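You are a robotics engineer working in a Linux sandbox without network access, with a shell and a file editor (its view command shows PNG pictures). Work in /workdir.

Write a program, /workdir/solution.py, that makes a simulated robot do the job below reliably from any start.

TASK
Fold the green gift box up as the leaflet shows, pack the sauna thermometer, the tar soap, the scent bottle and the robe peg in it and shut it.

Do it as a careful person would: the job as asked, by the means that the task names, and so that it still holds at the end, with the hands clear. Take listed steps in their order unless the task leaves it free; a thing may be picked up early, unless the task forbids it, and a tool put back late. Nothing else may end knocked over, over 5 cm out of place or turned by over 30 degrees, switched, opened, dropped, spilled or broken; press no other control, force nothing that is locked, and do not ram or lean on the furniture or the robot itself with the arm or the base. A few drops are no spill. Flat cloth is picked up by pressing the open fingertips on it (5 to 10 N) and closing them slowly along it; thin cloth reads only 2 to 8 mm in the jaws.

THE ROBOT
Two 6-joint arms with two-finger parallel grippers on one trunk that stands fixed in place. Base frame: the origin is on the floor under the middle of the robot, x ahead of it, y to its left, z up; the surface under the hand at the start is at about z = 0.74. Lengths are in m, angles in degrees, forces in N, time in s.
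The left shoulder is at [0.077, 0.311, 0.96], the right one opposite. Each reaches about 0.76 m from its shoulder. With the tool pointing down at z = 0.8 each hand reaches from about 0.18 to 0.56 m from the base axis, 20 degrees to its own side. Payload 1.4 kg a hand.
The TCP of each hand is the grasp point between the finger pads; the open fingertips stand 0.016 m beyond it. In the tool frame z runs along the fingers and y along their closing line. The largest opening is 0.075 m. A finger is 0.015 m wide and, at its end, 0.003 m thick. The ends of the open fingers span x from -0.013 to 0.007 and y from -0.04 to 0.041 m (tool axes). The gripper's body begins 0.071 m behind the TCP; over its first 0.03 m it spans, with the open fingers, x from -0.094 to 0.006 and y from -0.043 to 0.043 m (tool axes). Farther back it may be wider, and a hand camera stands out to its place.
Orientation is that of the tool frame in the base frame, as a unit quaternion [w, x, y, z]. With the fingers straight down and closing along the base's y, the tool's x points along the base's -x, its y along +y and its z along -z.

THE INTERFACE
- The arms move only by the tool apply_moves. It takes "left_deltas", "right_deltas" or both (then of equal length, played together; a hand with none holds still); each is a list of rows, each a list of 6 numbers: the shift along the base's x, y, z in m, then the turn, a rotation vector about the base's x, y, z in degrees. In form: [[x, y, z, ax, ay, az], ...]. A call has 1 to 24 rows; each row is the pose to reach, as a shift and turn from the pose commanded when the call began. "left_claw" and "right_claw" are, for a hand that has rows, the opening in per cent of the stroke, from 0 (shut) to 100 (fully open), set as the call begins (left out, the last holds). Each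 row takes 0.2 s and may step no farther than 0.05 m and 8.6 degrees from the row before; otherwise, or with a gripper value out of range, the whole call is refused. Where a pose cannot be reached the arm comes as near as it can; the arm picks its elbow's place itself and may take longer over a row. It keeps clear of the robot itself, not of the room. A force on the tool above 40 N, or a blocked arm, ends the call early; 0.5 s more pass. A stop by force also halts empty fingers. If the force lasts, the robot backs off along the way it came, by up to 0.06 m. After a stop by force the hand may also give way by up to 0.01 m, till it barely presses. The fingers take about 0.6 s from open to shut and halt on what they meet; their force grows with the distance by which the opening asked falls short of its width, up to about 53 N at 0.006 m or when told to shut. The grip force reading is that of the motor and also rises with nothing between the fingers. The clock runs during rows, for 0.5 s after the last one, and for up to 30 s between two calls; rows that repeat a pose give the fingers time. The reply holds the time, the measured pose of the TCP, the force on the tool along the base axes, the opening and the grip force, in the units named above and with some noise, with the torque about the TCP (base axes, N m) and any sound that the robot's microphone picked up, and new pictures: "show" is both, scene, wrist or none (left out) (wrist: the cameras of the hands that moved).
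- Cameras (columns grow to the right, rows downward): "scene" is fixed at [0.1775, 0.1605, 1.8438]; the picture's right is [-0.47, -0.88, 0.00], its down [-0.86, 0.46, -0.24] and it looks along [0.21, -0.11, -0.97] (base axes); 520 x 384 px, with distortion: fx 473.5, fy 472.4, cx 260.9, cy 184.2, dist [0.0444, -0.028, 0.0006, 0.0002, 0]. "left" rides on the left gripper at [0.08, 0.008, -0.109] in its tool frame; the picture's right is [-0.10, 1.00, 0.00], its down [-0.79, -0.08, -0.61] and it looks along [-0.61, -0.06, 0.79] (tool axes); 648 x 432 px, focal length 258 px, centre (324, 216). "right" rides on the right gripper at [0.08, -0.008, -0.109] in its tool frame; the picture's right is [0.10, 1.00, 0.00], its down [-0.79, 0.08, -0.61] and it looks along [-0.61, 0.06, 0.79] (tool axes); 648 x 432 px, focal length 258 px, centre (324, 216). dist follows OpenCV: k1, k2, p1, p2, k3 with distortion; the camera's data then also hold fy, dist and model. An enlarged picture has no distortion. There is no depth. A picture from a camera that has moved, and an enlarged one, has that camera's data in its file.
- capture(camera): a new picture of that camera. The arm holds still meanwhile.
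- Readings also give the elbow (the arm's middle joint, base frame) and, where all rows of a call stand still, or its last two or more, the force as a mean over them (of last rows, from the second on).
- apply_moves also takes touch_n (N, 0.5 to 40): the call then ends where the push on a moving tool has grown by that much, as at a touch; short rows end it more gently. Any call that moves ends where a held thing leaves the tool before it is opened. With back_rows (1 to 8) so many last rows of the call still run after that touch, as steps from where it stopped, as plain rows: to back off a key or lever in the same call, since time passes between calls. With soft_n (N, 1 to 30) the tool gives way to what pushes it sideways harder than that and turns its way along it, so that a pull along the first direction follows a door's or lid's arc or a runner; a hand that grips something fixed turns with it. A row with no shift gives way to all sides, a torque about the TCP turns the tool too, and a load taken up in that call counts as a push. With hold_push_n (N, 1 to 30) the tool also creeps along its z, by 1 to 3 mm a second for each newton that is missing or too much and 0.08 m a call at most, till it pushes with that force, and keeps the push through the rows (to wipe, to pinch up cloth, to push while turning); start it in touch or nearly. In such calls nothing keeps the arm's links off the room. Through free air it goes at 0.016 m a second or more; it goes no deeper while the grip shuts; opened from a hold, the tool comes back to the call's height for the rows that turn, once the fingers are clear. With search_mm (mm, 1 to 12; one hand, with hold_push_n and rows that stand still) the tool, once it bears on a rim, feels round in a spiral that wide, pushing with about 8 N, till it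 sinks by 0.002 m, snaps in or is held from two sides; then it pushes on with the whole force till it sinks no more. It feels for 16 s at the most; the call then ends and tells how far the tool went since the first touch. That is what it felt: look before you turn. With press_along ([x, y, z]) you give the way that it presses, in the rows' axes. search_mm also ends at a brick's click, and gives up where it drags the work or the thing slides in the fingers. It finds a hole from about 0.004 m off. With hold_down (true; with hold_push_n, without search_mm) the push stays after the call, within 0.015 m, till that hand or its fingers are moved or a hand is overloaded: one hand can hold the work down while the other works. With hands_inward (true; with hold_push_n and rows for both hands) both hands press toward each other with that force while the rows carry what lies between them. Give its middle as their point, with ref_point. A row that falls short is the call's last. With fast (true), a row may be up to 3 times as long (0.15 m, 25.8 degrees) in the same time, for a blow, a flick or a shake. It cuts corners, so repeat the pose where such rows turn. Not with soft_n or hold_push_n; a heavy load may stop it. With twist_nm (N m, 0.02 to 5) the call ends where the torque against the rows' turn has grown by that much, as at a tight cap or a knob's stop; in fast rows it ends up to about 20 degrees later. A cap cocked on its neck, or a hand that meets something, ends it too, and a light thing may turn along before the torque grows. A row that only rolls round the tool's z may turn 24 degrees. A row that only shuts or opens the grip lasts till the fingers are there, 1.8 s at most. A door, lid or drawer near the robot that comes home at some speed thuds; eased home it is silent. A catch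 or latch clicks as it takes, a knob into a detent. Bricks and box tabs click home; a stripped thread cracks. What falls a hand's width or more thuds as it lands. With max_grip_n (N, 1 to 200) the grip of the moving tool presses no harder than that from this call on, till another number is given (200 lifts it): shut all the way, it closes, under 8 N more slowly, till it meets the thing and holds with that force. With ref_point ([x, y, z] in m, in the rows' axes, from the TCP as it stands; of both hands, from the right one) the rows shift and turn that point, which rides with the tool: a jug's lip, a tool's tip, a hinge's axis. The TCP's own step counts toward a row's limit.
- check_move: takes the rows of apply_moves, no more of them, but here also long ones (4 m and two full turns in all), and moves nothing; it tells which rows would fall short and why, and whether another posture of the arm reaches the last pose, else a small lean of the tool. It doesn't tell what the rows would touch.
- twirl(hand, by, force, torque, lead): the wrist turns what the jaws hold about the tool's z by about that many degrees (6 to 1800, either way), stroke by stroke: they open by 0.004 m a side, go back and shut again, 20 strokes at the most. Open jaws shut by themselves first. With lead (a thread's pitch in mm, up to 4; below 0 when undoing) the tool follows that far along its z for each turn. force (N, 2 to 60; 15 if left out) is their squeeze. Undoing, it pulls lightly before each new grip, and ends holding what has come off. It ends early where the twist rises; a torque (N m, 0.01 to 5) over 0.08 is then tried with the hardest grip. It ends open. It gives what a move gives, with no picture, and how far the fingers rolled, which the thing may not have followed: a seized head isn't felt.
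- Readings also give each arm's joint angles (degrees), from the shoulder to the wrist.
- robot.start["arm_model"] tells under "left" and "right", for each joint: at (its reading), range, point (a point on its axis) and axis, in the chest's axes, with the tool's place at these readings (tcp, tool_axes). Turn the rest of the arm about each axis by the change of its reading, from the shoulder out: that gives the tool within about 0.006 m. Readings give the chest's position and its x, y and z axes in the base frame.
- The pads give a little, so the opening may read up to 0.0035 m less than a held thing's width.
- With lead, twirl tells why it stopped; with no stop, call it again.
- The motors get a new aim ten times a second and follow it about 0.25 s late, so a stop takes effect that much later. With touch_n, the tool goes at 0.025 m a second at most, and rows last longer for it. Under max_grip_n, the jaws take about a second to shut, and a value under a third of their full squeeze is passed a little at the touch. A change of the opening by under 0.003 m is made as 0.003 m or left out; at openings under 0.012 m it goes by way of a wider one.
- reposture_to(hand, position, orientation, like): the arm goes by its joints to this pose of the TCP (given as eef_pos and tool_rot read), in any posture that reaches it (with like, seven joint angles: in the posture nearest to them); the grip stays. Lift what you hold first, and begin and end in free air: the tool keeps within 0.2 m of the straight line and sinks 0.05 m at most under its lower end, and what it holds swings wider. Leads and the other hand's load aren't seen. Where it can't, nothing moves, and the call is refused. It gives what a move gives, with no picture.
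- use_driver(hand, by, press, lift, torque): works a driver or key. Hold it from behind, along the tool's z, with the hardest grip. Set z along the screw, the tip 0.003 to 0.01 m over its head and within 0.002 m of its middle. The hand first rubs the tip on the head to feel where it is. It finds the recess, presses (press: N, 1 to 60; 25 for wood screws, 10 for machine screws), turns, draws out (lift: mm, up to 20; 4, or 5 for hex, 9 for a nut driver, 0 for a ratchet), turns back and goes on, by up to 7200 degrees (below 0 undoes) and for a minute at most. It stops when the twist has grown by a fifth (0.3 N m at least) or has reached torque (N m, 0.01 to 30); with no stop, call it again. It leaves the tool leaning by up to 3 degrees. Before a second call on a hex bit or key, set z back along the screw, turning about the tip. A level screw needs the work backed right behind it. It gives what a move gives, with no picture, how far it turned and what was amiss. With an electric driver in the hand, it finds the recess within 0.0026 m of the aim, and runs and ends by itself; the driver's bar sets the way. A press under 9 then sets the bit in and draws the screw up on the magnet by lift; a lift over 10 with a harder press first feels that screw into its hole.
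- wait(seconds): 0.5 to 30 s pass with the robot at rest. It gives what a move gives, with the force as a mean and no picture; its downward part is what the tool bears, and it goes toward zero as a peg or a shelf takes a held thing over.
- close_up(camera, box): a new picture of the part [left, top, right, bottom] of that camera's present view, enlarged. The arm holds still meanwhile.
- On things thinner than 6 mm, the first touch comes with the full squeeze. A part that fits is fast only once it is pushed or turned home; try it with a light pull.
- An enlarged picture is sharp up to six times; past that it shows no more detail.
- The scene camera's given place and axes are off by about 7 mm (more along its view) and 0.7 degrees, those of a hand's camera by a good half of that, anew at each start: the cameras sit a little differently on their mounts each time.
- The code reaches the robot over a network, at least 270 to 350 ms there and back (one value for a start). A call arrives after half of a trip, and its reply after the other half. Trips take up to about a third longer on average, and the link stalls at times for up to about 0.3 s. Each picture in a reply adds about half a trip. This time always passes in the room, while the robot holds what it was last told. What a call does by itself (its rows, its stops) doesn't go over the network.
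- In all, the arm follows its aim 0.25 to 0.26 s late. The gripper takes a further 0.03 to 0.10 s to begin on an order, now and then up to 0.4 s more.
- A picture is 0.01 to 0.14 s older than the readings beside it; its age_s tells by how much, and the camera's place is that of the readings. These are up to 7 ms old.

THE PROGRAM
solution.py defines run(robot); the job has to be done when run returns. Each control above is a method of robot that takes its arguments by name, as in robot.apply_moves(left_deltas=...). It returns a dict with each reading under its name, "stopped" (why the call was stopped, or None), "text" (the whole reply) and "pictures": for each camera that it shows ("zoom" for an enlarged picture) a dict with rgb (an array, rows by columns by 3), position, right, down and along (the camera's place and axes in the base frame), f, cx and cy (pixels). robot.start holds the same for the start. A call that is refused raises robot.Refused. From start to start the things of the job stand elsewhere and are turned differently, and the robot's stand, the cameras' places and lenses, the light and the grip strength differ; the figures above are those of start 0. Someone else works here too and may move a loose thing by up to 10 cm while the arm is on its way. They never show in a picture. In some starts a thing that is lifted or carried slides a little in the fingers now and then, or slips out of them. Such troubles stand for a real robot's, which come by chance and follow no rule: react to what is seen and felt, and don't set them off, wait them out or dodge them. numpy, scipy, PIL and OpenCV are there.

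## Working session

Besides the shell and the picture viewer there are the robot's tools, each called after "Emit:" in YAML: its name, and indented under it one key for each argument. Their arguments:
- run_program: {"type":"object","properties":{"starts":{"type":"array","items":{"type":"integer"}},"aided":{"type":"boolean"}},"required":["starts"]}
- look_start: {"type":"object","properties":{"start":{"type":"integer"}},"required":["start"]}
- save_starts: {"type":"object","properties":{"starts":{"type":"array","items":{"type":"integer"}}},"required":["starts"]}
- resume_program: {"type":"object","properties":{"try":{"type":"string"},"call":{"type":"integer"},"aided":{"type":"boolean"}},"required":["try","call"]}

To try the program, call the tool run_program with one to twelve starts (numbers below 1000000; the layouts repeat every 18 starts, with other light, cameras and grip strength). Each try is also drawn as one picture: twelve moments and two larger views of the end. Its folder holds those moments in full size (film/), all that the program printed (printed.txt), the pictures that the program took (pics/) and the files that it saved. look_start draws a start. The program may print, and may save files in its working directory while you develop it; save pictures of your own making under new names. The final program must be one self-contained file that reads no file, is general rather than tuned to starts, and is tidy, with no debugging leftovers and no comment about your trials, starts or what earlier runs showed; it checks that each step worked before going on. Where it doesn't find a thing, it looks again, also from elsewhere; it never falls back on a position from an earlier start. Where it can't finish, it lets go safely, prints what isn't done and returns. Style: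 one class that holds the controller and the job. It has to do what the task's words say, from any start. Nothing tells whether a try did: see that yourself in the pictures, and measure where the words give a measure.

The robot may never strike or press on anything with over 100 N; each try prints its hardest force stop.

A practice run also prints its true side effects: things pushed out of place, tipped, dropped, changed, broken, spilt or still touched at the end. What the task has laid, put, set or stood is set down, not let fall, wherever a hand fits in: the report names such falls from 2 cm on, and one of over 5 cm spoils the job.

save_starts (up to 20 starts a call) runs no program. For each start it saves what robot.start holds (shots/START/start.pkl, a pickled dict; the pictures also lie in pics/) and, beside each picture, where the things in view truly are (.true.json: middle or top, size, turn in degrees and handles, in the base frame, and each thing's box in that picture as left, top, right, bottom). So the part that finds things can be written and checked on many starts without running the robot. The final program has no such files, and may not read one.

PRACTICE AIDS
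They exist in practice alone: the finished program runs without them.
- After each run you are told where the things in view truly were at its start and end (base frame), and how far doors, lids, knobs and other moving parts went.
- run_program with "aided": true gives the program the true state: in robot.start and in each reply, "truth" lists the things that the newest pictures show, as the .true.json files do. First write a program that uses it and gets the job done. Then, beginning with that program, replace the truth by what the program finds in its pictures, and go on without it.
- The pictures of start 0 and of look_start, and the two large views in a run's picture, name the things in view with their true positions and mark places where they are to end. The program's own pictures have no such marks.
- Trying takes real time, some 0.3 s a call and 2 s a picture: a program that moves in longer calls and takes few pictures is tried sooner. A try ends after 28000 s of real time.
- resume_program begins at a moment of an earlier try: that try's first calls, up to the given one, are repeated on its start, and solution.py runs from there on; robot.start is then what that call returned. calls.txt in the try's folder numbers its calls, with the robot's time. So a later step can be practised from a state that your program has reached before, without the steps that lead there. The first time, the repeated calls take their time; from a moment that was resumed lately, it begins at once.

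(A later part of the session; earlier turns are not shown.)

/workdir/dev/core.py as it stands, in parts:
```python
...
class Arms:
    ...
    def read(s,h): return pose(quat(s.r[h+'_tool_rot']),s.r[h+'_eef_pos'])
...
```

Emit:
run_program:
  starts: [252,253,255,262,263,265,267,268,269,266]
  aided: true

```text
start 252: the program ran to its end; ended at 1349 s after 568 calls; force stops 0; side effects: none; picture: runs/124_start252/film.png
truly, at the start (base frame, m): green gift box middle [0.347, 0.009, 0.741], turned -166.0 degrees; sauna thermometer middle [0.52, 0.206, 0.752], turned 115.0 degrees; green gift box inside top [0.348, 0.008, 0.743], turned -166.0 degrees; tar soap middle [0.466, 0.365, 0.752], turned -55.0 degrees; scent bottle middle [0.255, -0.38, 0.752], turned -120.0 degrees; robe peg middle [0.385, -0.379, 0.755], turned 104.0 degrees; green gift box front wall middle [0.322, 0.112, 0.741], turned to -0.0 degrees (shut 90.0, open 0.0); green gift box wall top middle [0.316, 0.139, 0.741], turned to -0.0 degrees (shut 90.0, open 0.0); green gift box inner wall middle [0.309, 0.165, 0.741], turned to -0.0 degrees (shut 90.0, open 0.0); green gift box right front ear middle [0.2, 0.084, 0.741], turned to -0.0 degrees (shut 90.0, open 0.0); green gift box left front ear middle [0.444, 0.143, 0.741], turned to -0.0 degrees (shut 90.0, open 0.0); green gift box right lid wing middle [0.285, -0.222, 0.741], turned to 0.0 degrees (shut 90.0, open 0.0); green gift box right back ear middle [0.25, -0.123, 0.741], turned to 0.0 degrees (shut 90.0, open 0.0); green gift box right side middle [0.225, -0.021, 0.741], turned to 0.0 degrees (shut 90.0, open 0.0); green gift box left side middle [0.469, 0.039, 0.741], turned to 0.0 degrees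 (shut 90.0, open 0.0); green gift box lid middle [0.396, -0.191, 0.741], turned to 0.0 degrees (shut 90.0, open 0.0)
truly, at the end (base frame, m): green gift box middle [0.35, 0.007, 0.741], turned -179.0 degrees; green gift box inside top [0.35, 0.005, 0.743], turned -179.0 degrees; green gift box wall top middle [0.348, 0.085, 0.79], turned to 89.9 degrees (shut 90.0, open 0.0); green gift box front wall middle [0.348, 0.089, 0.766], turned to 89.5 degrees (shut 90.0, open 0.0); green gift box back wall middle [0.352, -0.076, 0.766], turned to 87.5 degrees (shut 90.0, open 0.0); green gift box inner wall middle [0.349, 0.082, 0.766], turned to 90.6 degrees (shut 90.0, open 0.0); green gift box lid flap middle [0.349, 0.078, 0.765], turned to 83.7 degrees (shut 90.0, open 0.0); green gift box left back ear middle [0.425, -0.07, 0.765], turned to 89.5 degrees (shut 90.0, open 0.0); green gift box lid middle [0.35, 0.0, 0.787], turned to 94.4 degrees (shut 90.0, open 0.0)
truly, parts that move: green gift box front wall turns from 90 (shut) to 0 (open) degrees: -0 at the start, -1.7 to 90.6 on the way, 89.5 at the end; green gift box wall top turns from 90 (shut) to 0 (open) degrees: -0 at the start, -0.3 to 97.8 on the way, 89.9 at the end; green gift box inner wall turns from 90 (shut) to 0 (open) degrees: -0 at the start, -0 to 110.4 on the way, 90.6 at the end; green gift box right front ear turns from 90 (shut) to 0 (open) degrees: -0 at the start, -77.3 to 162.8 on the way, 89.6 at the end; green gift box left front ear turns from 90 (shut) to 0 (open) degrees: -0 at the start, -75 to 163.5 on the way, 89.6 at the end; green gift box right lid wing turns from 90 (shut) to 0 (open) degrees: 0 at the start, 0 to 166 on the way, 95.2 at the end; green gift box right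 back ear turns from 90 (shut) to 0 (open) degrees: 0 at the start, -77.3 to 163 on the way, 89.5 at the end; green gift box right side turns from 90 (shut) to 0 (open) degrees: 0 at the start, 0 to 160.5 on the way, 91.4 at the end

start 253: the program ran to its end; ended at 1351 s after 583 calls; force stops 0; side effects: none; picture: runs/124_start253/film.png
truly, at the start (base frame, m): green gift box middle [0.334, -0.017, 0.741], turned -4.0 degrees; sauna thermometer middle [0.341, 0.368, 0.752], turned 136.0 degrees; green gift box inside top [0.334, -0.016, 0.743], turned -4.0 degrees; tar soap middle [0.502, 0.288, 0.752], turned 4.0 degrees; scent bottle middle [0.358, -0.509, 0.752], turned -128.0 degrees; robe peg middle [0.424, -0.341, 0.755], turned -98.0 degrees; green gift box inner wall middle [0.324, -0.177, 0.741], turned to 0.0 degrees (shut 90.0, open 0.0); green gift box back wall middle [0.34, 0.088, 0.741], turned to -0.0 degrees (shut 90.0, open 0.0); green gift box wall top middle [0.325, -0.15, 0.741], turned to -0.0 degrees (shut 90.0, open 0.0); green gift box lid middle [0.346, 0.189, 0.741], turned to 0.0 degrees (shut 90.0, open 0.0); green gift box front wall middle [0.327, -0.123, 0.741], turned to -0.0 degrees (shut 90.0, open 0.0); green gift box left back ear middle [0.215, 0.095, 0.741], turned to 0.0 degrees (shut 90.0, open 0.0); green gift box left lid wing middle [0.231, 0.199, 0.741], turned to 0.0 degrees (shut 90.0, open 0.0); green gift box right front ear middle [0.452, -0.132, 0.741], turned to -0.0 degrees (shut 90.0, open 0.0); green gift box right lid wing middle [0.462, 0.185, 0.741], turned to 0.0 degrees (shut 90.0, open 0.0); green gift box right back ear middle [0.465, 0.08, 0.741], turned to 0.0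 degrees (shut 90.0, open 0.0)
truly, at the end (base frame, m): green gift box middle [0.346, -0.019, 0.741], turned -2.0 degrees; green gift box inside top [0.346, -0.018, 0.743], turned -2.0 degrees; green gift box wall top middle [0.344, -0.098, 0.79], turned to 88.5 degrees (shut 90.0, open 0.0); green gift box front wall middle [0.344, -0.101, 0.766], turned to 89.5 degrees (shut 90.0, open 0.0); green gift box back wall middle [0.349, 0.063, 0.766], turned to 87.5 degrees (shut 90.0, open 0.0); green gift box inner wall middle [0.344, -0.095, 0.766], turned to 92.0 degrees (shut 90.0, open 0.0); green gift box right back ear middle [0.423, 0.057, 0.765], turned to 89.5 degrees (shut 90.0, open 0.0); green gift box lid middle [0.347, -0.012, 0.787], turned to 94.3 degrees (shut 90.0, open 0.0)
truly, parts that move: green gift box inner wall turns from 90 (shut) to 0 (open) degrees: 0 at the start, -0.1 to 111.2 on the way, 92 at the end; green gift box back wall turns from 90 (shut) to 0 (open) degrees: -0 at the start, -1.3 to 90.5 on the way, 87.5 at the end; green gift box wall top turns from 90 (shut) to 0 (open) degrees: -0 at the start, -0.2 to 98.1 on the way, 88.5 at the end; green gift box lid turns from 90 (shut) to 0 (open) degrees: 0 at the start, -0.3 to 94.9 on the way, 94.3 at the end; green gift box front wall turns from 90 (shut) to 0 (open) degrees: -0 at the start, -0.9 to 90.6 on the way, 89.5 at the end; green gift box left back ear turns from 90 (shut) to 0 (open) degrees: 0 at the start, -75.6 to 161.7 on the way, 89.5 at the end; green gift box left lid wing turns from 90 (shut) to 0 (open) degrees: 0 at the start, 0 to 160 on the way, 92.1 at the end; green gift box right front ear turns from 90 (shut) to 0 (open) degrees: -0 at the start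, -75.5 to 160.1 on the way, 89.6 at the end

start 255: the program ran to its end; ended at 1414 s after 609 calls; force stops 0; side effects: none; picture: runs/124_start255/film.png
truly, at the start (base frame, m): green gift box middle [0.283, 0.064, 0.741], turned 171.0 degrees; sauna thermometer middle [0.444, 0.355, 0.752], turned -81.0 degrees; green gift box inside top [0.283, 0.063, 0.743], turned 171.0 degrees; tar soap middle [0.264, 0.345, 0.752], turned 167.0 degrees; scent bottle middle [0.508, -0.36, 0.752], turned 28.0 degrees; robe peg middle [0.347, -0.393, 0.755], turned -178.0 degrees; green gift box inner wall middle [0.307, 0.223, 0.741], turned to -0.0 degrees (shut 90.0, open 0.0); green gift box wall top middle [0.303, 0.196, 0.741], turned to -0.0 degrees (shut 90.0, open 0.0); green gift box front wall middle [0.299, 0.169, 0.741], turned to -0.0 degrees (shut 90.0, open 0.0); green gift box left front ear middle [0.423, 0.152, 0.741], turned to -0.0 degrees (shut 90.0, open 0.0); green gift box left side middle [0.407, 0.046, 0.741], turned to 0.0 degrees (shut 90.0, open 0.0); green gift box back wall middle [0.267, -0.04, 0.741], turned to -0.0 degrees (shut 90.0, open 0.0); green gift box left back ear middle [0.391, -0.058, 0.741], turned to 0.0 degrees (shut 90.0, open 0.0); green gift box lid flap middle [0.238, -0.234, 0.741], turned to 0.0 degrees (shut 90.0, open 0.0); leaflet middle [0.604, -0.034, 0.873], turned -82.0 degrees; green gift box left lid wing middle [0.366, -0.16, 0.741], turned to 0.0 degrees (shut 90.0, open 0.0)
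truly, at the end (base frame, m): green gift box middle [0.355, -0.002, 0.741], turned -180.0 degrees; green gift box inside top [0.355, -0.003, 0.743], turned -180.0 degrees; green gift box wall top middle [0.355, 0.077, 0.789], turned to 93.7 degrees (shut 90.0, open 0.0); green gift box front wall middle [0.355, 0.08, 0.766], turned to 89.4 degrees (shut 90.0, open 0.0); green gift box back wall middle [0.355, -0.084, 0.766], turned to 87.6 degrees (shut 90.0, open 0.0); green gift box inner wall middle [0.355, 0.073, 0.765], turned to 85.4 degrees (shut 90.0, open 0.0); green gift box lid flap middle [0.355, 0.069, 0.764], turned to 84.9 degrees (shut 90.0, open 0.0); green gift box left back ear middle [0.429, -0.08, 0.765], turned to 89.5 degrees (shut 90.0, open 0.0); green gift box lid middle [0.355, -0.009, 0.786], turned to 94.7 degrees (shut 90.0, open 0.0)
truly, parts that move: green gift box inner wall turns from 90 (shut) to 0 (open) degrees: -0 at the start, -0.7 to 111.4 on the way, 85.4 at the end; green gift box wall top turns from 90 (shut) to 0 (open) degrees: -0 at the start, -0.3 to 98 on the way, 93.7 at the end; green gift box front wall turns from 90 (shut) to 0 (open) degrees: -0 at the start, -0.6 to 90.6 on the way, 89.4 at the end; green gift box left front ear turns from 90 (shut) to 0 (open) degrees: -0 at the start, -76.9 to 162.2 on the way, 89.6 at the end; green gift box left side turns from 90 (shut) to 0 (open) degrees: 0 at the start, 0 to 160.5 on the way, 90.7 at the end; green gift box back wall turns from 90 (shut) to 0 (open) degrees: -0 at the start, -1.5 to 90.5 on the way, 87.6 at the end; green gift box left back ear turns from 90 (shut) to 0 (open) degrees: 0 at the start, -76.8 to 158.4 on the way, 89.5 at the end; green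 gift box lid flap turns from 90 (shut) to 0 (open) degrees: 0 at the start, 0 to 125.3 on the way, 84.9 at the end

start 262: the program ran to its end; ended at 1339 s after 562 calls; force stops 1, the hardest at 40 N; side effects: none; picture: runs/124_start262/film.png
truly, at the start (base frame, m): green gift box middle [0.371, -0.048, 0.741], turned -178.0 degrees; sauna thermometer middle [0.454, 0.31, 0.752], turned 174.0 degrees; green gift box inside top [0.371, -0.05, 0.743], turned -178.0 degrees; tar soap middle [0.556, 0.216, 0.752], turned -146.0 degrees; scent bottle middle [0.398, -0.431, 0.752], turned -150.0 degrees; robe peg middle [0.629, -0.374, 0.755], turned -124.0 degrees; green gift box right front ear middle [0.241, 0.055, 0.741], turned to -0.0 degrees (shut 90.0, open 0.0); green gift box wall top middle [0.366, 0.085, 0.741], turned to -0.0 degrees (shut 90.0, open 0.0); green gift box inner wall middle [0.365, 0.112, 0.741], turned to -0.0 degrees (shut 90.0, open 0.0); green gift box front wall middle [0.367, 0.058, 0.741], turned to -0.0 degrees (shut 90.0, open 0.0); green gift box lid flap middle [0.382, -0.35, 0.741], turned to 0.0 degrees (shut 90.0, open 0.0); green gift box right side middle [0.245, -0.053, 0.741], turned to 0.0 degrees (shut 90.0, open 0.0); green gift box right lid wing middle [0.263, -0.262, 0.741], turned to 0.0 degrees (shut 90.0, open 0.0); green gift box left front ear middle [0.492, 0.064, 0.741], turned to -0.0 degrees (shut 90.0, open 0.0); green gift box right back ear middle [0.249, -0.158, 0.741], turned to 0.0 degrees (shut 90.0, open 0.0); green gift box lid middle [0.378, -0.254, 0.741], turned to 0.0 degrees (shut 90.0, open 0.0)
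truly, at the end (base frame, m): green gift box middle [0.358, 0.004, 0.741], turned -180.0 degrees; green gift box wall top middle [0.358, 0.083, 0.789], turned to 93.5 degrees (shut 90.0, open 0.0); green gift box back wall middle [0.358, -0.078, 0.766], turned to 87.6 degrees (shut 90.0, open 0.0); green gift box front wall middle [0.358, 0.086, 0.766], turned to 89.4 degrees (shut 90.0, open 0.0); green gift box inner wall middle [0.358, 0.079, 0.766], turned to 85.7 degrees (shut 90.0, open 0.0); green gift box lid flap middle [0.358, 0.074, 0.764], turned to 84.9 degrees (shut 90.0, open 0.0); green gift box lid middle [0.358, -0.003, 0.786], turned to 94.8 degrees (shut 90.0, open 0.0)
truly, parts that move: green gift box right front ear turns from 90 (shut) to 0 (open) degrees: -0 at the start, -77.4 to 161.1 on the way, 89.6 at the end; green gift box wall top turns from 90 (shut) to 0 (open) degrees: -0 at the start, -0.3 to 98.1 on the way, 93.5 at the end; green gift box inner wall turns from 90 (shut) to 0 (open) degrees: -0 at the start, -0.3 to 110.8 on the way, 85.7 at the end; green gift box front wall turns from 90 (shut) to 0 (open) degrees: -0 at the start, -1.3 to 90.7 on the way, 89.4 at the end; green gift box lid flap turns from 90 (shut) to 0 (open) degrees: 0 at the start, 0 to 119.3 on the way, 84.9 at the end; green gift box right side turns from 90 (shut) to 0 (open) degrees: 0 at the start, 0 to 160.5 on the way, 91.5 at the end; green gift box right lid wing turns from 90 (shut) to 0 (open) degrees: 0 at the start, 0 to 169.1 on the way, 97.1 at the end; green gift box left front ear turns from 90 (shut) to 0 (open) degrees: -0 at the start, -74.6 to 165 on the way, 89.6 at the end

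start 263: the program ran to its end; ended at 1422 s after 622 calls; force stops 0; side effects: none; picture: runs/124_start263/film.png
truly, at the start (base frame, m): green gift box middle [0.365, -0.073, 0.741], turned 163.0 degrees; sauna thermometer middle [0.505, 0.329, 0.752], turned 37.0 degrees; green gift box inside top [0.364, -0.075, 0.743], turned 163.0 degrees; tar soap middle [0.295, 0.256, 0.752], turned -58.0 degrees; scent bottle middle [0.448, -0.431, 0.752], turned -119.0 degrees; robe peg middle [0.493, -0.339, 0.755], turned 128.0 degrees; green gift box right front ear middle [0.275, 0.066, 0.741], turned to -0.0 degrees (shut 90.0, open 0.0); green gift box right side middle [0.244, -0.037, 0.741], turned to 0.0 degrees (shut 90.0, open 0.0); green gift box front wall middle [0.395, 0.029, 0.741], turned to -0.0 degrees (shut 90.0, open 0.0); green gift box wall top middle [0.403, 0.055, 0.741], turned to -0.0 degrees (shut 90.0, open 0.0); green gift box inner wall middle [0.41, 0.081, 0.741], turned to -0.0 degrees (shut 90.0, open 0.0); green gift box right back ear middle [0.214, -0.138, 0.741], turned to 0.0 degrees (shut 90.0, open 0.0); green gift box lid flap middle [0.278, -0.363, 0.741], turned to 0.0 degrees (shut 90.0, open 0.0); green gift box back wall middle [0.334, -0.174, 0.741], turned to -0.0 degrees (shut 90.0, open 0.0); green gift box left front ear middle [0.516, -0.006, 0.741], turned to -0.0 degrees (shut 90.0, open 0.0); green gift box left side middle [0.485, -0.109, 0.741], turned to 0.0 degrees (shut 90.0, open 0.0)
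truly, at the end (base frame, m): green gift box middle [0.343, 0.006, 0.741], turned -179.0 degrees; green gift box inside top [0.343, 0.005, 0.743], turned -179.0 degrees; green gift box wall top middle [0.342, 0.085, 0.789], turned to 94.8 degrees (shut 90.0, open 0.0); green gift box back wall middle [0.345, -0.076, 0.766], turned to 87.5 degrees (shut 90.0, open 0.0); green gift box front wall middle [0.342, 0.088, 0.766], turned to 89.4 degrees (shut 90.0, open 0.0); green gift box inner wall middle [0.342, 0.081, 0.765], turned to 84.3 degrees (shut 90.0, open 0.0); green gift box lid flap middle [0.342, 0.077, 0.764], turned to 85.0 degrees (shut 90.0, open 0.0); green gift box lid middle [0.343, -0.001, 0.786], turned to 94.7 degrees (shut 90.0, open 0.0)
truly, parts that move: green gift box right front ear turns from 90 (shut) to 0 (open) degrees: -0 at the start, -76.9 to 160.8 on the way, 89.6 at the end; green gift box right side turns from 90 (shut) to 0 (open) degrees: 0 at the start, 0 to 160.4 on the way, 91 at the end; green gift box front wall turns from 90 (shut) to 0 (open) degrees: -0 at the start, -1.4 to 90.7 on the way, 89.4 at the end; green gift box wall top turns from 90 (shut) to 0 (open) degrees: -0 at the start, -0.3 to 97.8 on the way, 94.8 at the end; green gift box inner wall turns from 90 (shut) to 0 (open) degrees: -0 at the start, -0 to 108.7 on the way, 84.3 at the end; green gift box right back ear turns from 90 (shut) to 0 (open) degrees: 0 at the start, -76.8 to 163.9 on the way, 89.5 at the end; green gift box lid flap turns from 90 (shut) to 0 (open) degrees: 0 at the start, 0 to 125.4 on the way, 85 at the end; green gift box back wall turns from 90 (shut) to 0 (open) degrees: -0 at the start, -1.5 to 90.6 on the way, 87.5 at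 the end

start 265: the program ran to its end; ended at 1345 s after 586 calls; force stops 1, the hardest at 40 N; side effects: none; picture: runs/124_start265/film.png
truly, at the start (base frame, m): green gift box middle [0.316, -0.011, 0.741], turned 172.0 degrees; sauna thermometer middle [0.388, 0.331, 0.752], turned 103.0 degrees; green gift box inside top [0.316, -0.013, 0.743], turned 172.0 degrees; tar soap middle [0.252, 0.268, 0.752], turned -169.0 degrees; scent bottle middle [0.36, -0.403, 0.752], turned -164.0 degrees; robe peg middle [0.615, -0.389, 0.755], turned 8.0 degrees; green gift box front wall middle [0.332, 0.093, 0.741], turned to -0.0 degrees (shut 90.0, open 0.0); green gift box wall top middle [0.335, 0.12, 0.741], turned to -0.0 degrees (shut 90.0, open 0.0); green gift box inner wall middle [0.339, 0.147, 0.741], turned to -0.0 degrees (shut 90.0, open 0.0); green gift box right front ear middle [0.208, 0.113, 0.741], turned to -0.0 degrees (shut 90.0, open 0.0); green gift box left front ear middle [0.456, 0.077, 0.741], turned to -0.0 degrees (shut 90.0, open 0.0); green gift box right side middle [0.192, 0.006, 0.741], turned to 0.0 degrees (shut 90.0, open 0.0); green gift box left side middle [0.441, -0.029, 0.741], turned to 0.0 degrees (shut 90.0, open 0.0); green gift box lid middle [0.287, -0.216, 0.741], turned to 0.0 degrees (shut 90.0, open 0.0); green gift box back wall middle [0.301, -0.116, 0.741], turned to -0.0 degrees (shut 90.0, open 0.0); green gift box right lid wing middle [0.172, -0.202, 0.741], turned to 0.0 degrees (shut 90.0, open 0.0)
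truly, at the end (base frame, m): green gift box middle [0.35, 0.001, 0.741], turned 180.0 degrees; green gift box inside top [0.35, -0.001, 0.743], turned 180.0 degrees; green gift box wall top middle [0.35, 0.08, 0.79], turned to 89.4 degrees (shut 90.0, open 0.0); green gift box back wall middle [0.349, -0.082, 0.766], turned to 87.5 degrees (shut 90.0, open 0.0); green gift box front wall middle [0.35, 0.083, 0.766], turned to 89.5 degrees (shut 90.0, open 0.0); green gift box inner wall middle [0.35, 0.076, 0.766], turned to 91.1 degrees (shut 90.0, open 0.0); green gift box lid flap middle [0.35, 0.072, 0.765], turned to 83.7 degrees (shut 90.0, open 0.0); green gift box lid middle [0.35, -0.006, 0.787], turned to 94.4 degrees (shut 90.0, open 0.0)
truly, parts that move: green gift box front wall turns from 90 (shut) to 0 (open) degrees: -0 at the start, -0.9 to 90.6 on the way, 89.5 at the end; green gift box wall top turns from 90 (shut) to 0 (open) degrees: -0 at the start, -0.3 to 97.4 on the way, 89.4 at the end; green gift box inner wall turns from 90 (shut) to 0 (open) degrees: -0 at the start, -0 to 107.2 on the way, 91.1 at the end; green gift box right front ear turns from 90 (shut) to 0 (open) degrees: -0 at the start, -77.2 to 161.1 on the way, 89.6 at the end; green gift box left front ear turns from 90 (shut) to 0 (open) degrees: -0 at the start, -74.3 to 162.7 on the way, 89.6 at the end; green gift box right side turns from 90 (shut) to 0 (open) degrees: 0 at the start, 0 to 160.5 on the way, 91.4 at the end; green gift box left side turns from 90 (shut) to 0 (open) degrees: 0 at the start, 0 to 159.7 on the way, 90.7 at the end; green gift box lid turns from 90 (shut) to 0 (open) degrees: 0 at the start, -0.4 to 94.9 on the way, 94.4 at the end

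start 267: the program ran to its end; ended at 1343 s after 573 calls; force stops 0; side effects: none; picture: runs/124_start267/film.png
truly, at the start (base frame, m): green gift box middle [0.414, 0.114, 0.741], turned 165.0 degrees; sauna thermometer middle [0.652, 0.414, 0.752], turned 158.0 degrees; green gift box inside top [0.413, 0.112, 0.743], turned 165.0 degrees; tar soap middle [0.616, 0.229, 0.752], turned 102.0 degrees; scent bottle middle [0.525, -0.254, 0.752], turned 172.0 degrees; robe peg middle [0.484, -0.328, 0.755], turned 115.0 degrees; green gift box right lid wing middle [0.248, -0.059, 0.741], turned to 0.0 degrees (shut 90.0, open 0.0); green gift box lid middle [0.36, -0.086, 0.741], turned to 0.0 degrees (shut 90.0, open 0.0); green gift box lid flap middle [0.335, -0.178, 0.741], turned to 0.0 degrees (shut 90.0, open 0.0); green gift box right back ear middle [0.265, 0.045, 0.741], turned to 0.0 degrees (shut 90.0, open 0.0); green gift box back wall middle [0.386, 0.012, 0.741], turned to -0.0 degrees (shut 90.0, open 0.0); green gift box left lid wing middle [0.471, -0.119, 0.741], turned to 0.0 degrees (shut 90.0, open 0.0); green gift box right front ear middle [0.321, 0.25, 0.741], turned to -0.0 degrees (shut 90.0, open 0.0); green gift box right side middle [0.293, 0.146, 0.741], turned to 0.0 degrees (shut 90.0, open 0.0); green gift box left back ear middle [0.508, -0.021, 0.741], turned to 0.0 degrees (shut 90.0, open 0.0); green gift box inner wall middle [0.455, 0.268, 0.741], turned to -0.0 degrees (shut 90.0, open 0.0)
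truly, at the end (base frame, m): green gift box middle [0.359, 0.011, 0.741], turned -179.0 degrees; green gift box inside top [0.359, 0.01, 0.743], turned -179.0 degrees; green gift box wall top middle [0.357, 0.09, 0.79], turned to 88.6 degrees (shut 90.0, open 0.0); green gift box front wall middle [0.357, 0.093, 0.766], turned to 89.5 degrees (shut 90.0, open 0.0); green gift box inner wall middle [0.357, 0.087, 0.766], turned to 91.9 degrees (shut 90.0, open 0.0); green gift box back wall middle [0.36, -0.071, 0.766], turned to 87.5 degrees (shut 90.0, open 0.0); green gift box lid flap middle [0.357, 0.082, 0.765], turned to 83.8 degrees (shut 90.0, open 0.0); green gift box left back ear middle [0.435, -0.066, 0.765], turned to 89.4 degrees (shut 90.0, open 0.0)
truly, parts that move: green gift box right lid wing turns from 90 (shut) to 0 (open) degrees: 0 at the start, 0 to 164.1 on the way, 94.2 at the end; green gift box lid turns from 90 (shut) to 0 (open) degrees: 0 at the start, -0.3 to 94.9 on the way, 94.3 at the end; green gift box lid flap turns from 90 (shut) to 0 (open) degrees: 0 at the start, 0 to 122 on the way, 83.8 at the end; green gift box right back ear turns from 90 (shut) to 0 (open) degrees: 0 at the start, -77.5 to 163.9 on the way, 89.5 at the end; green gift box back wall turns from 90 (shut) to 0 (open) degrees: -0 at the start, -1.5 to 90.6 on the way, 87.5 at the end; green gift box left lid wing turns from 90 (shut) to 0 (open) degrees: 0 at the start, 0 to 171.5 on the way, 98.3 at the end; green gift box right front ear turns from 90 (shut) to 0 (open) degrees: -0 at the start, -77.5 to 164.1 on the way, 89.6 at the end; green gift box right side turns from 90 (shut) to 0 (open) degrees: 0 at the start, 0 to 160.6 on the way, 91.5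 at the end

start 268: the program ran to its end; ended at 1310 s after 552 calls; force stops 0; side effects: none; picture: runs/124_start268/film.png
truly, at the start (base frame, m): green gift box middle [0.424, -0.039, 0.741], turned 161.0 degrees; sauna thermometer middle [0.564, 0.272, 0.752], turned 8.0 degrees; green gift box inside top [0.424, -0.041, 0.743], turned 161.0 degrees; tar soap middle [0.442, 0.314, 0.752], turned -45.0 degrees; scent bottle middle [0.527, -0.314, 0.752], turned -89.0 degrees; robe peg middle [0.3, -0.457, 0.755], turned -117.0 degrees; green gift box lid flap middle [0.328, -0.326, 0.741], turned to 0.0 degrees (shut 90.0, open 0.0); green gift box lid middle [0.359, -0.234, 0.741], turned to 0.0 degrees (shut 90.0, open 0.0); green gift box right lid wing middle [0.248, -0.201, 0.741], turned to 0.0 degrees (shut 90.0, open 0.0); green gift box left lid wing middle [0.467, -0.274, 0.741], turned to 0.0 degrees (shut 90.0, open 0.0); green gift box right front ear middle [0.339, 0.103, 0.741], turned to -0.0 degrees (shut 90.0, open 0.0); green gift box back wall middle [0.39, -0.139, 0.741], turned to -0.0 degrees (shut 90.0, open 0.0); green gift box inner wall middle [0.475, 0.113, 0.741], turned to -0.0 degrees (shut 90.0, open 0.0); green gift box right back ear middle [0.272, -0.099, 0.741], turned to 0.0 degrees (shut 90.0, open 0.0)
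truly, at the end (base frame, m): green gift box middle [0.366, 0.005, 0.741], turned -179.0 degrees; green gift box inside top [0.366, 0.003, 0.743], turned -179.0 degrees; green gift box wall top middle [0.365, 0.083, 0.79], turned to 89.6 degrees (shut 90.0, open 0.0); green gift box front wall middle [0.365, 0.086, 0.766], turned to 89.4 degrees (shut 90.0, open 0.0); green gift box back wall middle [0.367, -0.078, 0.766], turned to 87.5 degrees (shut 90.0, open 0.0); green gift box lid flap middle [0.365, 0.075, 0.764], turned to 85.0 degrees (shut 90.0, open 0.0); green gift box lid middle [0.366, -0.002, 0.787], turned to 94.7 degrees (shut 90.0, open 0.0)
truly, parts that move: green gift box lid flap turns from 90 (shut) to 0 (open) degrees: 0 at the start, 0 to 121.1 on the way, 85 at the end; green gift box lid turns from 90 (shut) to 0 (open) degrees: 0 at the start, -0.5 to 94.9 on the way, 94.7 at the end; green gift box right lid wing turns from 90 (shut) to 0 (open) degrees: 0 at the start, 0 to 167 on the way, 95.9 at the end; green gift box left lid wing turns from 90 (shut) to 0 (open) degrees: 0 at the start, 0 to 166.7 on the way, 96.4 at the end; green gift box right front ear turns from 90 (shut) to 0 (open) degrees: -0 at the start, -76.7 to 160.5 on the way, 89.6 at the end; green gift box back wall turns from 90 (shut) to 0 (open) degrees: -0 at the start, -1.4 to 90.6 on the way, 87.5 at the end; green gift box inner wall turns from 90 (shut) to 0 (open) degrees: -0 at the start, -1 to 109.9 on the way, 89.6 at the end; green gift box right back ear turns from 90 (shut) to 0 (open) degrees: 0 at the start, -76.7 to 163 on the way, 89.5 at the end

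start 269: the program ran to its end; ended at 1546 s after 623 calls; force stops 0; side effects: none; picture: runs/124_start269/film.png
truly, at the start (base frame, m): green gift box middle [0.257, 0.26, 0.741], turned -121.0 degrees; green gift box inside top [0.258, 0.259, 0.743], turned -121.0 degrees; tar soap middle [0.196, 0.553, 0.752], turned -100.0 degrees; scent bottle middle [0.358, -0.057, 0.752], turned 43.0 degrees; robe peg middle [0.501, -0.034, 0.755], turned 138.0 degrees; green gift box left front ear middle [0.229, 0.423, 0.741], turned to -0.0 degrees (shut 90.0, open 0.0); green gift box left side middle [0.321, 0.368, 0.741], turned to 0.0 degrees (shut 90.0, open 0.0); leaflet middle [0.483, 0.5, 0.873], turned -47.0 degrees; green gift box front wall middle [0.166, 0.314, 0.741], turned to -0.0 degrees (shut 90.0, open 0.0); green gift box wall top middle [0.143, 0.328, 0.741], turned to -0.0 degrees (shut 90.0, open 0.0); green gift box inner wall middle [0.119, 0.342, 0.741], turned to -0.0 degrees (shut 90.0, open 0.0); green gift box left back ear middle [0.411, 0.314, 0.741], turned to 0.0 degrees (shut 90.0, open 0.0); green gift box back wall middle [0.348, 0.206, 0.741], turned to -0.0 degrees (shut 90.0, open 0.0); green gift box right side middle [0.193, 0.152, 0.741], turned to 0.0 degrees (shut 90.0, open 0.0); green gift box left lid wing middle [0.496, 0.252, 0.741], turned to 0.0 degrees (shut 90.0, open 0.0); green gift box lid middle [0.434, 0.155, 0.741], turned to 0.0 degrees (shut 90.0, open 0.0)
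truly, at the end (base frame, m): green gift box middle [0.343, 0.015, 0.741], turned -180.0 degrees; leaflet middle [0.483, 0.5, 0.873], turned -47.0 degrees; green gift box wall top middle [0.343, 0.093, 0.789], turned to 94.3 degrees (shut 90.0, open 0.0); green gift box front wall middle [0.343, 0.097, 0.766], turned to 89.4 degrees (shut 90.0, open 0.0); green gift box inner wall middle [0.343, 0.089, 0.765], turned to 84.9 degrees (shut 90.0, open 0.0); green gift box lid flap middle [0.343, 0.085, 0.764], turned to 85.0 degrees (shut 90.0, open 0.0); green gift box left front ear middle [0.415, 0.093, 0.765], turned to 89.6 degrees (shut 90.0, open 0.0); green gift box back wall middle [0.344, -0.068, 0.766], turned to 87.6 degrees (shut 90.0, open 0.0); green gift box left back ear middle [0.418, -0.063, 0.765], turned to 89.5 degrees (shut 90.0, open 0.0); green gift box lid middle [0.343, 0.008, 0.786], turned to 94.7 degrees (shut 90.0, open 0.0); green gift box right side middle [0.243, 0.014, 0.766], turned to 91.5 degrees (shut 90.0, open 0.0); green gift box right lid wing middle [0.249, 0.01, 0.768], turned to 99.1 degrees (shut 90.0, open 0.0)
truly, parts that move: green gift box left front ear turns from 90 (shut) to 0 (open) degrees: -0 at the start, -75 to 163.6 on the way, 89.6 at the end; green gift box left side turns from 90 (shut) to 0 (open) degrees: 0 at the start, 0 to 159.9 on the way, 91.6 at the end; green gift box front wall turns from 90 (shut) to 0 (open) degrees: -0 at the start, -0.3 to 90.6 on the way, 89.4 at the end; green gift box wall top turns from 90 (shut) to 0 (open) degrees: -0 at the start, -0.3 to 98.2 on the way, 94.3 at the end; green gift box inner wall turns from 90 (shut) to 0 (open) degrees: -0 at the start, -0.2 to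 111.6 on the way, 84.9 at the end; green gift box left back ear turns from 90 (shut) to 0 (open) degrees: 0 at the start, -74.9 to 160 on the way, 89.5 at the end; green gift box back wall turns from 90 (shut) to 0 (open) degrees: -0 at the start, -1.5 to 90.6 on the way, 87.6 at the end; green gift box right side turns from 90 (shut) to 0 (open) degrees: 0 at the start, 0 to 160.7 on the way, 91.5 at the end

start 266: the program ran to its end; ended at 1253 s after 540 calls; force stops 1, the hardest at 40 N; side effects: none; picture: runs/124_start266/film.png
truly, at the start (base frame, m): green gift box middle [0.365, -0.029, 0.741], turned -174.0 degrees; sauna thermometer middle [0.694, 0.162, 0.752], turned 120.0 degrees; green gift box inside top [0.365, -0.031, 0.743], turned -174.0 degrees; tar soap middle [0.257, 0.306, 0.752], turned -16.0 degrees; scent bottle middle [0.486, -0.429, 0.752], turned 154.0 degrees; robe peg middle [0.285, -0.439, 0.755], turned 101.0 degrees; green gift box right front ear middle [0.229, 0.064, 0.742], turned to 0.0 degrees (shut 90.0, open 0.0); green gift box lid middle [0.386, -0.234, 0.742], turned to -0.0 degrees (shut 90.0, open 0.0); green gift box back wall middle [0.376, -0.134, 0.741], turned to 0.0 degrees (shut 90.0, open 0.0); green gift box front wall middle [0.354, 0.076, 0.742], turned to 0.0 degrees (shut 90.0, open 0.0); green gift box right lid wing middle [0.272, -0.25, 0.741], turned to 0.0 degrees (shut 90.0, open 0.0); green gift box wall top middle [0.351, 0.103, 0.742], turned to 0.0 degrees (shut 90.0, open 0.0); green gift box right back ear middle [0.251, -0.147, 0.741], turned to 0.0 degrees (shut 90.0, open 0.0); green gift box right side middle [0.24, -0.042, 0.741], turned to 0.0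 degrees (shut 90.0, open 0.0); green gift box inner wall middle [0.348, 0.13, 0.742], turned to 0.0 degrees (shut 90.0, open 0.0); green gift box lid flap middle [0.396, -0.33, 0.742], turned to 0.0 degrees (shut 90.0, open 0.0)
truly, at the end (base frame, m): green gift box middle [0.351, 0.004, 0.741], turned -180.0 degrees; green gift box inside top [0.351, 0.003, 0.743], turned -180.0 degrees; green gift box wall top middle [0.35, 0.083, 0.79], turned to 88.8 degrees (shut 90.0, open 0.0); green gift box front wall middle [0.35, 0.086, 0.766], turned to 89.5 degrees (shut 90.0, open 0.0); green gift box inner wall middle [0.35, 0.08, 0.766], turned to 91.8 degrees (shut 90.0, open 0.0); green gift box lid flap middle [0.35, 0.075, 0.765], turned to 83.7 degrees (shut 90.0, open 0.0); green gift box back wall middle [0.351, -0.078, 0.766], turned to 87.5 degrees (shut 90.0, open 0.0)
truly, parts that move: green gift box right front ear turns from 90 (shut) to 0 (open) degrees: 0 at the start, -77.1 to 160.1 on the way, 89.6 at the end; green gift box lid turns from 90 (shut) to 0 (open) degrees: -0 at the start, -0.8 to 94.9 on the way, 94.4 at the end; green gift box back wall turns from 90 (shut) to 0 (open) degrees: 0 at the start, -1.4 to 90.6 on the way, 87.5 at the end; green gift box front wall turns from 90 (shut) to 0 (open) degrees: 0 at the start, -1.1 to 90.6 on the way, 89.5 at the end; green gift box right lid wing turns from 90 (shut) to 0 (open) degrees: 0 at the start, 0 to 166.8 on the way, 95.5 at the end; green gift box wall top turns from 90 (shut) to 0 (open) degrees: 0 at the start, -0.3 to 97 on the way, 88.8 at the end; green gift box right back ear turns from 90 (shut) to 0 (open) degrees: 0 at the start, -77 to 164.8 on the way, 89.5 at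 the end; green gift box right side turns from 90 (shut) to 0 (open) degrees: 0 at the start, 0 to 160.4 on the way, 91.5 at the end
```

```bash
cd /workdir && tools/sm 124
```

```text
== 124_start252 s0@64 s1@124 s2@127 s3@167 s4@203 s5@246 s6@287 s7@348 s8@384 s9@419 s10@442 s11@452 s12@472 s13@491 s14@510 s15@529 s16@563 s17@567 s18@568 end@568 
== 124_start253 s0@87 s1@136 s2@139 s3@184 s4@219 s5@262 s6@303 s7@364 s8@400 s9@435 s10@458 s11@468 s12@487 s13@506 s14@526 s15@544 s16@578 s17@582 s18@583 end@583 
== 124_start255 s0@66 s1@126 s2@129 s3@171 s4@224 s5@277 s6@328 s7@389 s8@424 s9@459 s10@482 s11@492 s12@511 s13@530 s14@550 s15@570 s16@604 s17@608 s18@609 end@609 
== 124_start262 s0@64 s1@94 s2@97 s3@129 s4@165 s5@208 s6@249 s7@310 s8@346 s9@395 s10@418 s11@428 s12@448 s13@467 s14@486 s15@523 s16@557 s17@561 s18@562 end@562 
[360 878s] TROUBLE stopped in row 1 (right hand): the force on the tool passed its limit at 40 N (the readings are from after the stop) | fold:1565>nip:1483>send:611
== 124_start263 s0@62 s1@156 s2@160 s3@200 s4@236 s5@279 s6@320 s7@381 s8@417 s9@452 s10@475 s11@485 s12@524 s13@544 s14@563 s15@583 s16@617 s17@621 s18@622 end@622 
[115 275s] TROUBLE stopped in row 6 (left hand): the held thing left the tool | bring:1411>carry:1352>travel:661>send:611
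[132 310s] TROUBLE stopped in row 7 (left hand): the held thing left the tool | bring:1411>carry:1352>travel:661>send:611
== 124_start265 s0@67 s1@112 s2@116 s3@148 s4@199 s5@242 s6@283 s7@348 s8@384 s9@419 s10@442 s11@452 s12@471 s13@491 s14@510 s15@547 s16@581 s17@585 s18@586 end@586 
[163 392s] TROUBLE stopped in row 1 (right hand): the force on the tool passed its limit at 40 N (the readings are from after the stop) | fold:1565>nip:1484>send:611
== 124_start266 s0@64 s1@79 s2@82 s3@114 s4@165 s5@208 s6@249 s7@310 s8@346 s9@381 s10@404 s11@414 s12@444 s13@463 s14@482 s15@501 s16@535 s17@539 s18@540 end@540 
[129 316s] TROUBLE stopped in row 1 (right hand): the force on the tool passed its limit at 40 N (the readings are from after the stop) | fold:1565>nip:1484>send:611
== 124_start267 s0@64 s1@113 s2@116 s3@156 s4@192 s5@235 s6@276 s7@337 s8@372 s9@407 s10@430 s11@440 s12@477 s13@496 s14@515 s15@534 s16@568 s17@572 s18@573 end@573 
== 124_start268 s0@62 s1@107 s2@110 s3@150 s4@186 s5@229 s6@270 s7@331 s8@367 s9@402 s10@425 s11@435 s12@454 s13@474 s14@493 s15@513 s16@547 s17@551 s18@552 end@552 
== 124_start269 s0@64 s1@98 s2@101 s3@166 s4@202 s5@245 s6@286 s7@347 s8@383 s9@431 s10@454 s11@464 s12@504 s13@524 s14@544 s15@564 s16@618 s17@622 s18@623 end@623 
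```

View /workdir/runs/124_start255/film.png

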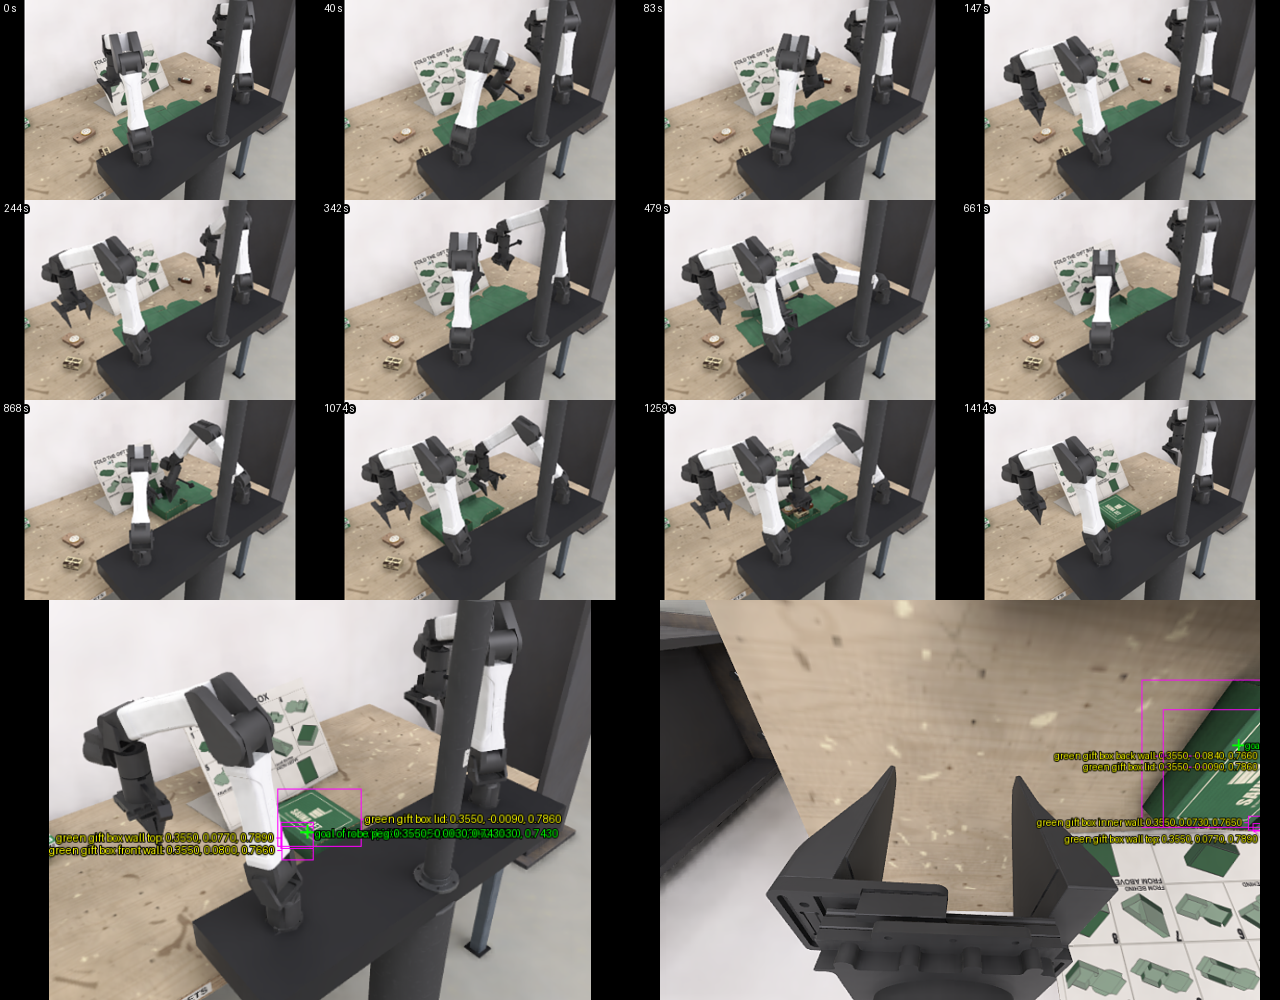

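```bash
cd /workdir && python3 - <<'EOF'
import ast,re,collections
s=open('dev/sol.py').read(); t=ast.parse(s)
names=collections.Counter()
for n in ast.walk(t):
    if isinstance(n,ast.Name) and isinstance(n.ctx,ast.Load): names[n.id]+=1
    if isinstance(n,ast.Attribute) and isinstance(n.ctx,ast.Load): names[n.attr]+=1
for n in ast.walk(t):
    if isinstance(n,(ast.FunctionDef,ast.ClassDef)) and not names[n.name]: print('unused def',n.name)
    if isinstance(n,ast.alias) and not names[n.asname or n.name]: print('unused import',n.name)
    if isinstance(n,ast.Attribute) and isinstance(n.ctx,ast.Store) and not names[n.attr]: print('unused attr',n.attr)
    if isinstance(n,ast.FunctionDef):
        loads={m.id for m in ast.walk(n) if isinstance(m,ast.Name) and isinstance(m.ctx,ast.Load)}
        for m in ast.walk(n):
            if isinstance(m,ast.Name) and isinstance(m.ctx,ast.Store) and m.id not in loads and m.id!='_': print('unused var',n.name,m.id)
            if isinstance(m,ast.arg) and m.arg not in loads and m.arg!='self': print('unused arg',n.name,m.arg)
for n in t.body:
    if isinstance(n,ast.Assign):
        for m in ast.walk(n):
            if isinstance(m,ast.Name) and isinstance(m.ctx,ast.Store) and not names[m.id]: print('unused const',m.id)
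print([n.name for n in ast.walk(t) if isinstance(n,ast.FunctionDef) and not ast.get_docstring(n) and n.col_offset==4 and n.end_lineno-n.lineno>7])
EOF
tools/wl 124_start263 100 150 | grep -v "^[0-9]* \(brin\|carr\|set_\)" | head -40
```

```text
unused def __init__
unused def packed
unused attr last_errors
unused attr last_score
unused attr last_score
['__init__', 'set_up_arms', 'take_reply', 'send', 'carry', 'pack', 'fold_ear', 'fold_front']
101 246s] slip 0.8 [-0.3 -0.5 0. ]
107 255s] thing r soap 1 0.86 err -6,5,-0 at 0.30,0.44 tilt 0
109 260s] thing ometer 1 0.86 err -3,4,-0 at 0.52,0.32 tilt 0
111 264s] thing ometer 1 0.86 err -3,4,-0 at 0.51,0.32 tilt 0
115 275s] TEXT ['stopped in row 6 (left hand): the held thing left the tool; the commanded pose is now the measured one'] rows 14 <genexpr>:1880>clear_table:1435><lambda>
115 275s] TROUBLE stopped in row 6 (left hand): the held thing left the tool; the commanded pose is now the measured one | attempt:1872><lambda>:1435>bring:1411>carry:135
116 let_76 b[0 0] l[0 -1 0]w48F4
117 let_79 b[0 0] l[0 0 -1]w48F2
118 let_76 b[0 0] r[0 0 0]w75F1
119 let_79 b[0 0] r[2 -1 1]w75F3
124 290s] thing ometer 1 0.87 err -4,3,-1 at 0.51,0.35 tilt 0
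126 294s] thing ometer 1 0.88 err -5,4,-1 at 0.51,0.35 tilt 0
128 299s] thing ometer 1 0.86 err -5,4,-0 at 0.51,0.35 tilt 0
132 310s] TEXT ['stopped in row 7 (left hand): the held thing left the tool; the commanded pose is now the measured one'] rows 9 <genexpr>:1880>clear_table:1435><lambda>:
132 310s] TROUBLE stopped in row 7 (left hand): the held thing left the tool; the commanded pose is now the measured one | attempt:1872><lambda>:1435>bring:1411>carry:135
133 let_76 b[0 0] l[0 0 0]w36F2
134 let_79 b[0 0] l[1 1 0]w36F2
135 let_76 b[0 0] r[0 0 0]w75F2
136 let_79 b[0 0] r[1 0 1]w75F2
141 324s] thing ometer 1 0.85 err -3,4,-2 at 0.49,0.41 tilt 0
143 328s] thing ometer 1 0.86 err -6,4,-1 at 0.48,0.41 tilt 0
145 332s] thing ometer 1 0.86 err -6,4,-1 at 0.48,0.41 tilt 0
150 343s] slip 0.75 [0. 0. 0.]
```

```bash
cd /workdir && for r in 124_start262 124_start265 124_start266; do echo == $r; n=$(grep TROUBLE runs/$r/log.txt | head -1 | sed 's/\[\([0-9]*\) .*/\1/'); tools/wl $r $((n-3)) $((n+1)); done; echo; grep -h "~ nip:\|~ nip" runs/124_*/log.txt | grep " r\[" | awk '{print $4}' | sort | uniq -c | head; grep -h "~ nip" runs/12[24]_*/log.txt | grep " r\[" | sed 's/.*~ \(nip:[0-9]*\).*F\([0-9]*\)$/\1 \2/' | awk '{a[$1]=a[$1]" "$2} END{for(k in a) print k, a[k]}' | cut -c1-200
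```

```text
== 124_start262
359 nip:82 b[-1 1] r[1 0 1]w66F25
360 878s] TEXT ['stopped in row 1 (right hand): the force on the tool passed its limit at 40 N (the readings are from after the stop); the commanded pose is now the measu
360 nip:83 b[0 1] r[0 0 0]w63F3
360 878s] TROUBLE stopped in row 1 (right hand): the force on the tool passed its limit at 40 N (the readings are from after the stop); the commanded pose is now the meas
361 let_76 b[0 1] l[1 0 -1]w75F1
== 124_start265
161 nip:82 b[1 0] r[1 1 1]w74F25
162 nip:83 b[2 0] r[4 2 1]w72F25
163 392s] TEXT ['stopped in row 1 (right hand): the force on the tool passed its limit at 40 N (the readings are from after the stop); the commanded pose is now the measu
163 nip:84 b[2 1] r[0 0 0]w68F1
163 392s] TROUBLE stopped in row 1 (right hand): the force on the tool passed its limit at 40 N (the readings are from after the stop); the commanded pose is now the meas
164 let_76 b[2 1] l[0 1 0]w20F3
== 124_start266
127 nip:82 b[0 1] r[2 3 4]w74F26
128 nip:83 b[1 1] r[5 4 3]w72F26
129 316s] TEXT ['stopped in row 1 (right hand): the force on the tool passed its limit at 40 N (the readings are from after the stop); the commanded pose is now the measu
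129 nip:84 b[1 1] r[0 0 0]w68F1
129 316s] TROUBLE stopped in row 1 (right hand): the force on the tool passed its limit at 40 N (the readings are from after the stop); the commanded pose is now the meas
130 let_76 b[1 1] l[0 0 0]w20F1

     34 nip:82
     34 nip:83
     33 nip:84
     31 nip:86
     31 nip:88
nip:67  26 25 24 24 23 21 24 25 23 25 25 24 25 24 24 25 23 23 23 24 24 23 24 25 24 25 25 24 24 22 26 25 25
nip:86  20 17 18 18 16 17 19 16 18 17 18 16 19 19 18 17 17 17 20 18 19 18 20 20 19 19 16 16 18 17 16
nip:68  26 24 24 25 23 22 24 24 22 24 26 23 26 23 22 22 23 24 24 25 25 23 26 26 24 25 24 24 25 22 26 27 25
nip:69  25 25 23 24 23 22 24 24 23 25 23 21 25 23 23 22 1 24 22 24 24 23 2 25 24 23 24 23 24 21 25 26 23
nip:88  2 3 4 4 4 2 3 2 3 2 1 2 1 2 3 3 1 3 5 2 1 3 2 2 4 2 3 2 3 3 2
nip:71  17 16 14 15 19 19 21 17 18 20 19 17 17 15 18 17 14 19 17 18 17 19 19 18 20 16 16 18 19 18 17
nip:82  25 25 24 24 23 22 24 24 23 26 25 25 23 26 26 23 25 25 25 23 26 27 26 25 25 24 23 24 24 23 24 25 24 24
nip:73  2 2 2 2 3 2 1 2 1 2 2 2 3 2 2 3 3 4 1 3 3 4 4 2 3 3 2 3 2 3 2
nip:83  24 23 22 25 22 22 24 25 23 25 3 25 23 26 26 24 25 25 24 24 26 26 26 25 24 24 23 25 23 22 24 24 24 25
nip:84  24 24 24 23 23 21 27 26 23 24 25 23 20 26 24 1 25 25 23 1 25 25 23 24 23 22 23 22 22 24 23 24 24
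```

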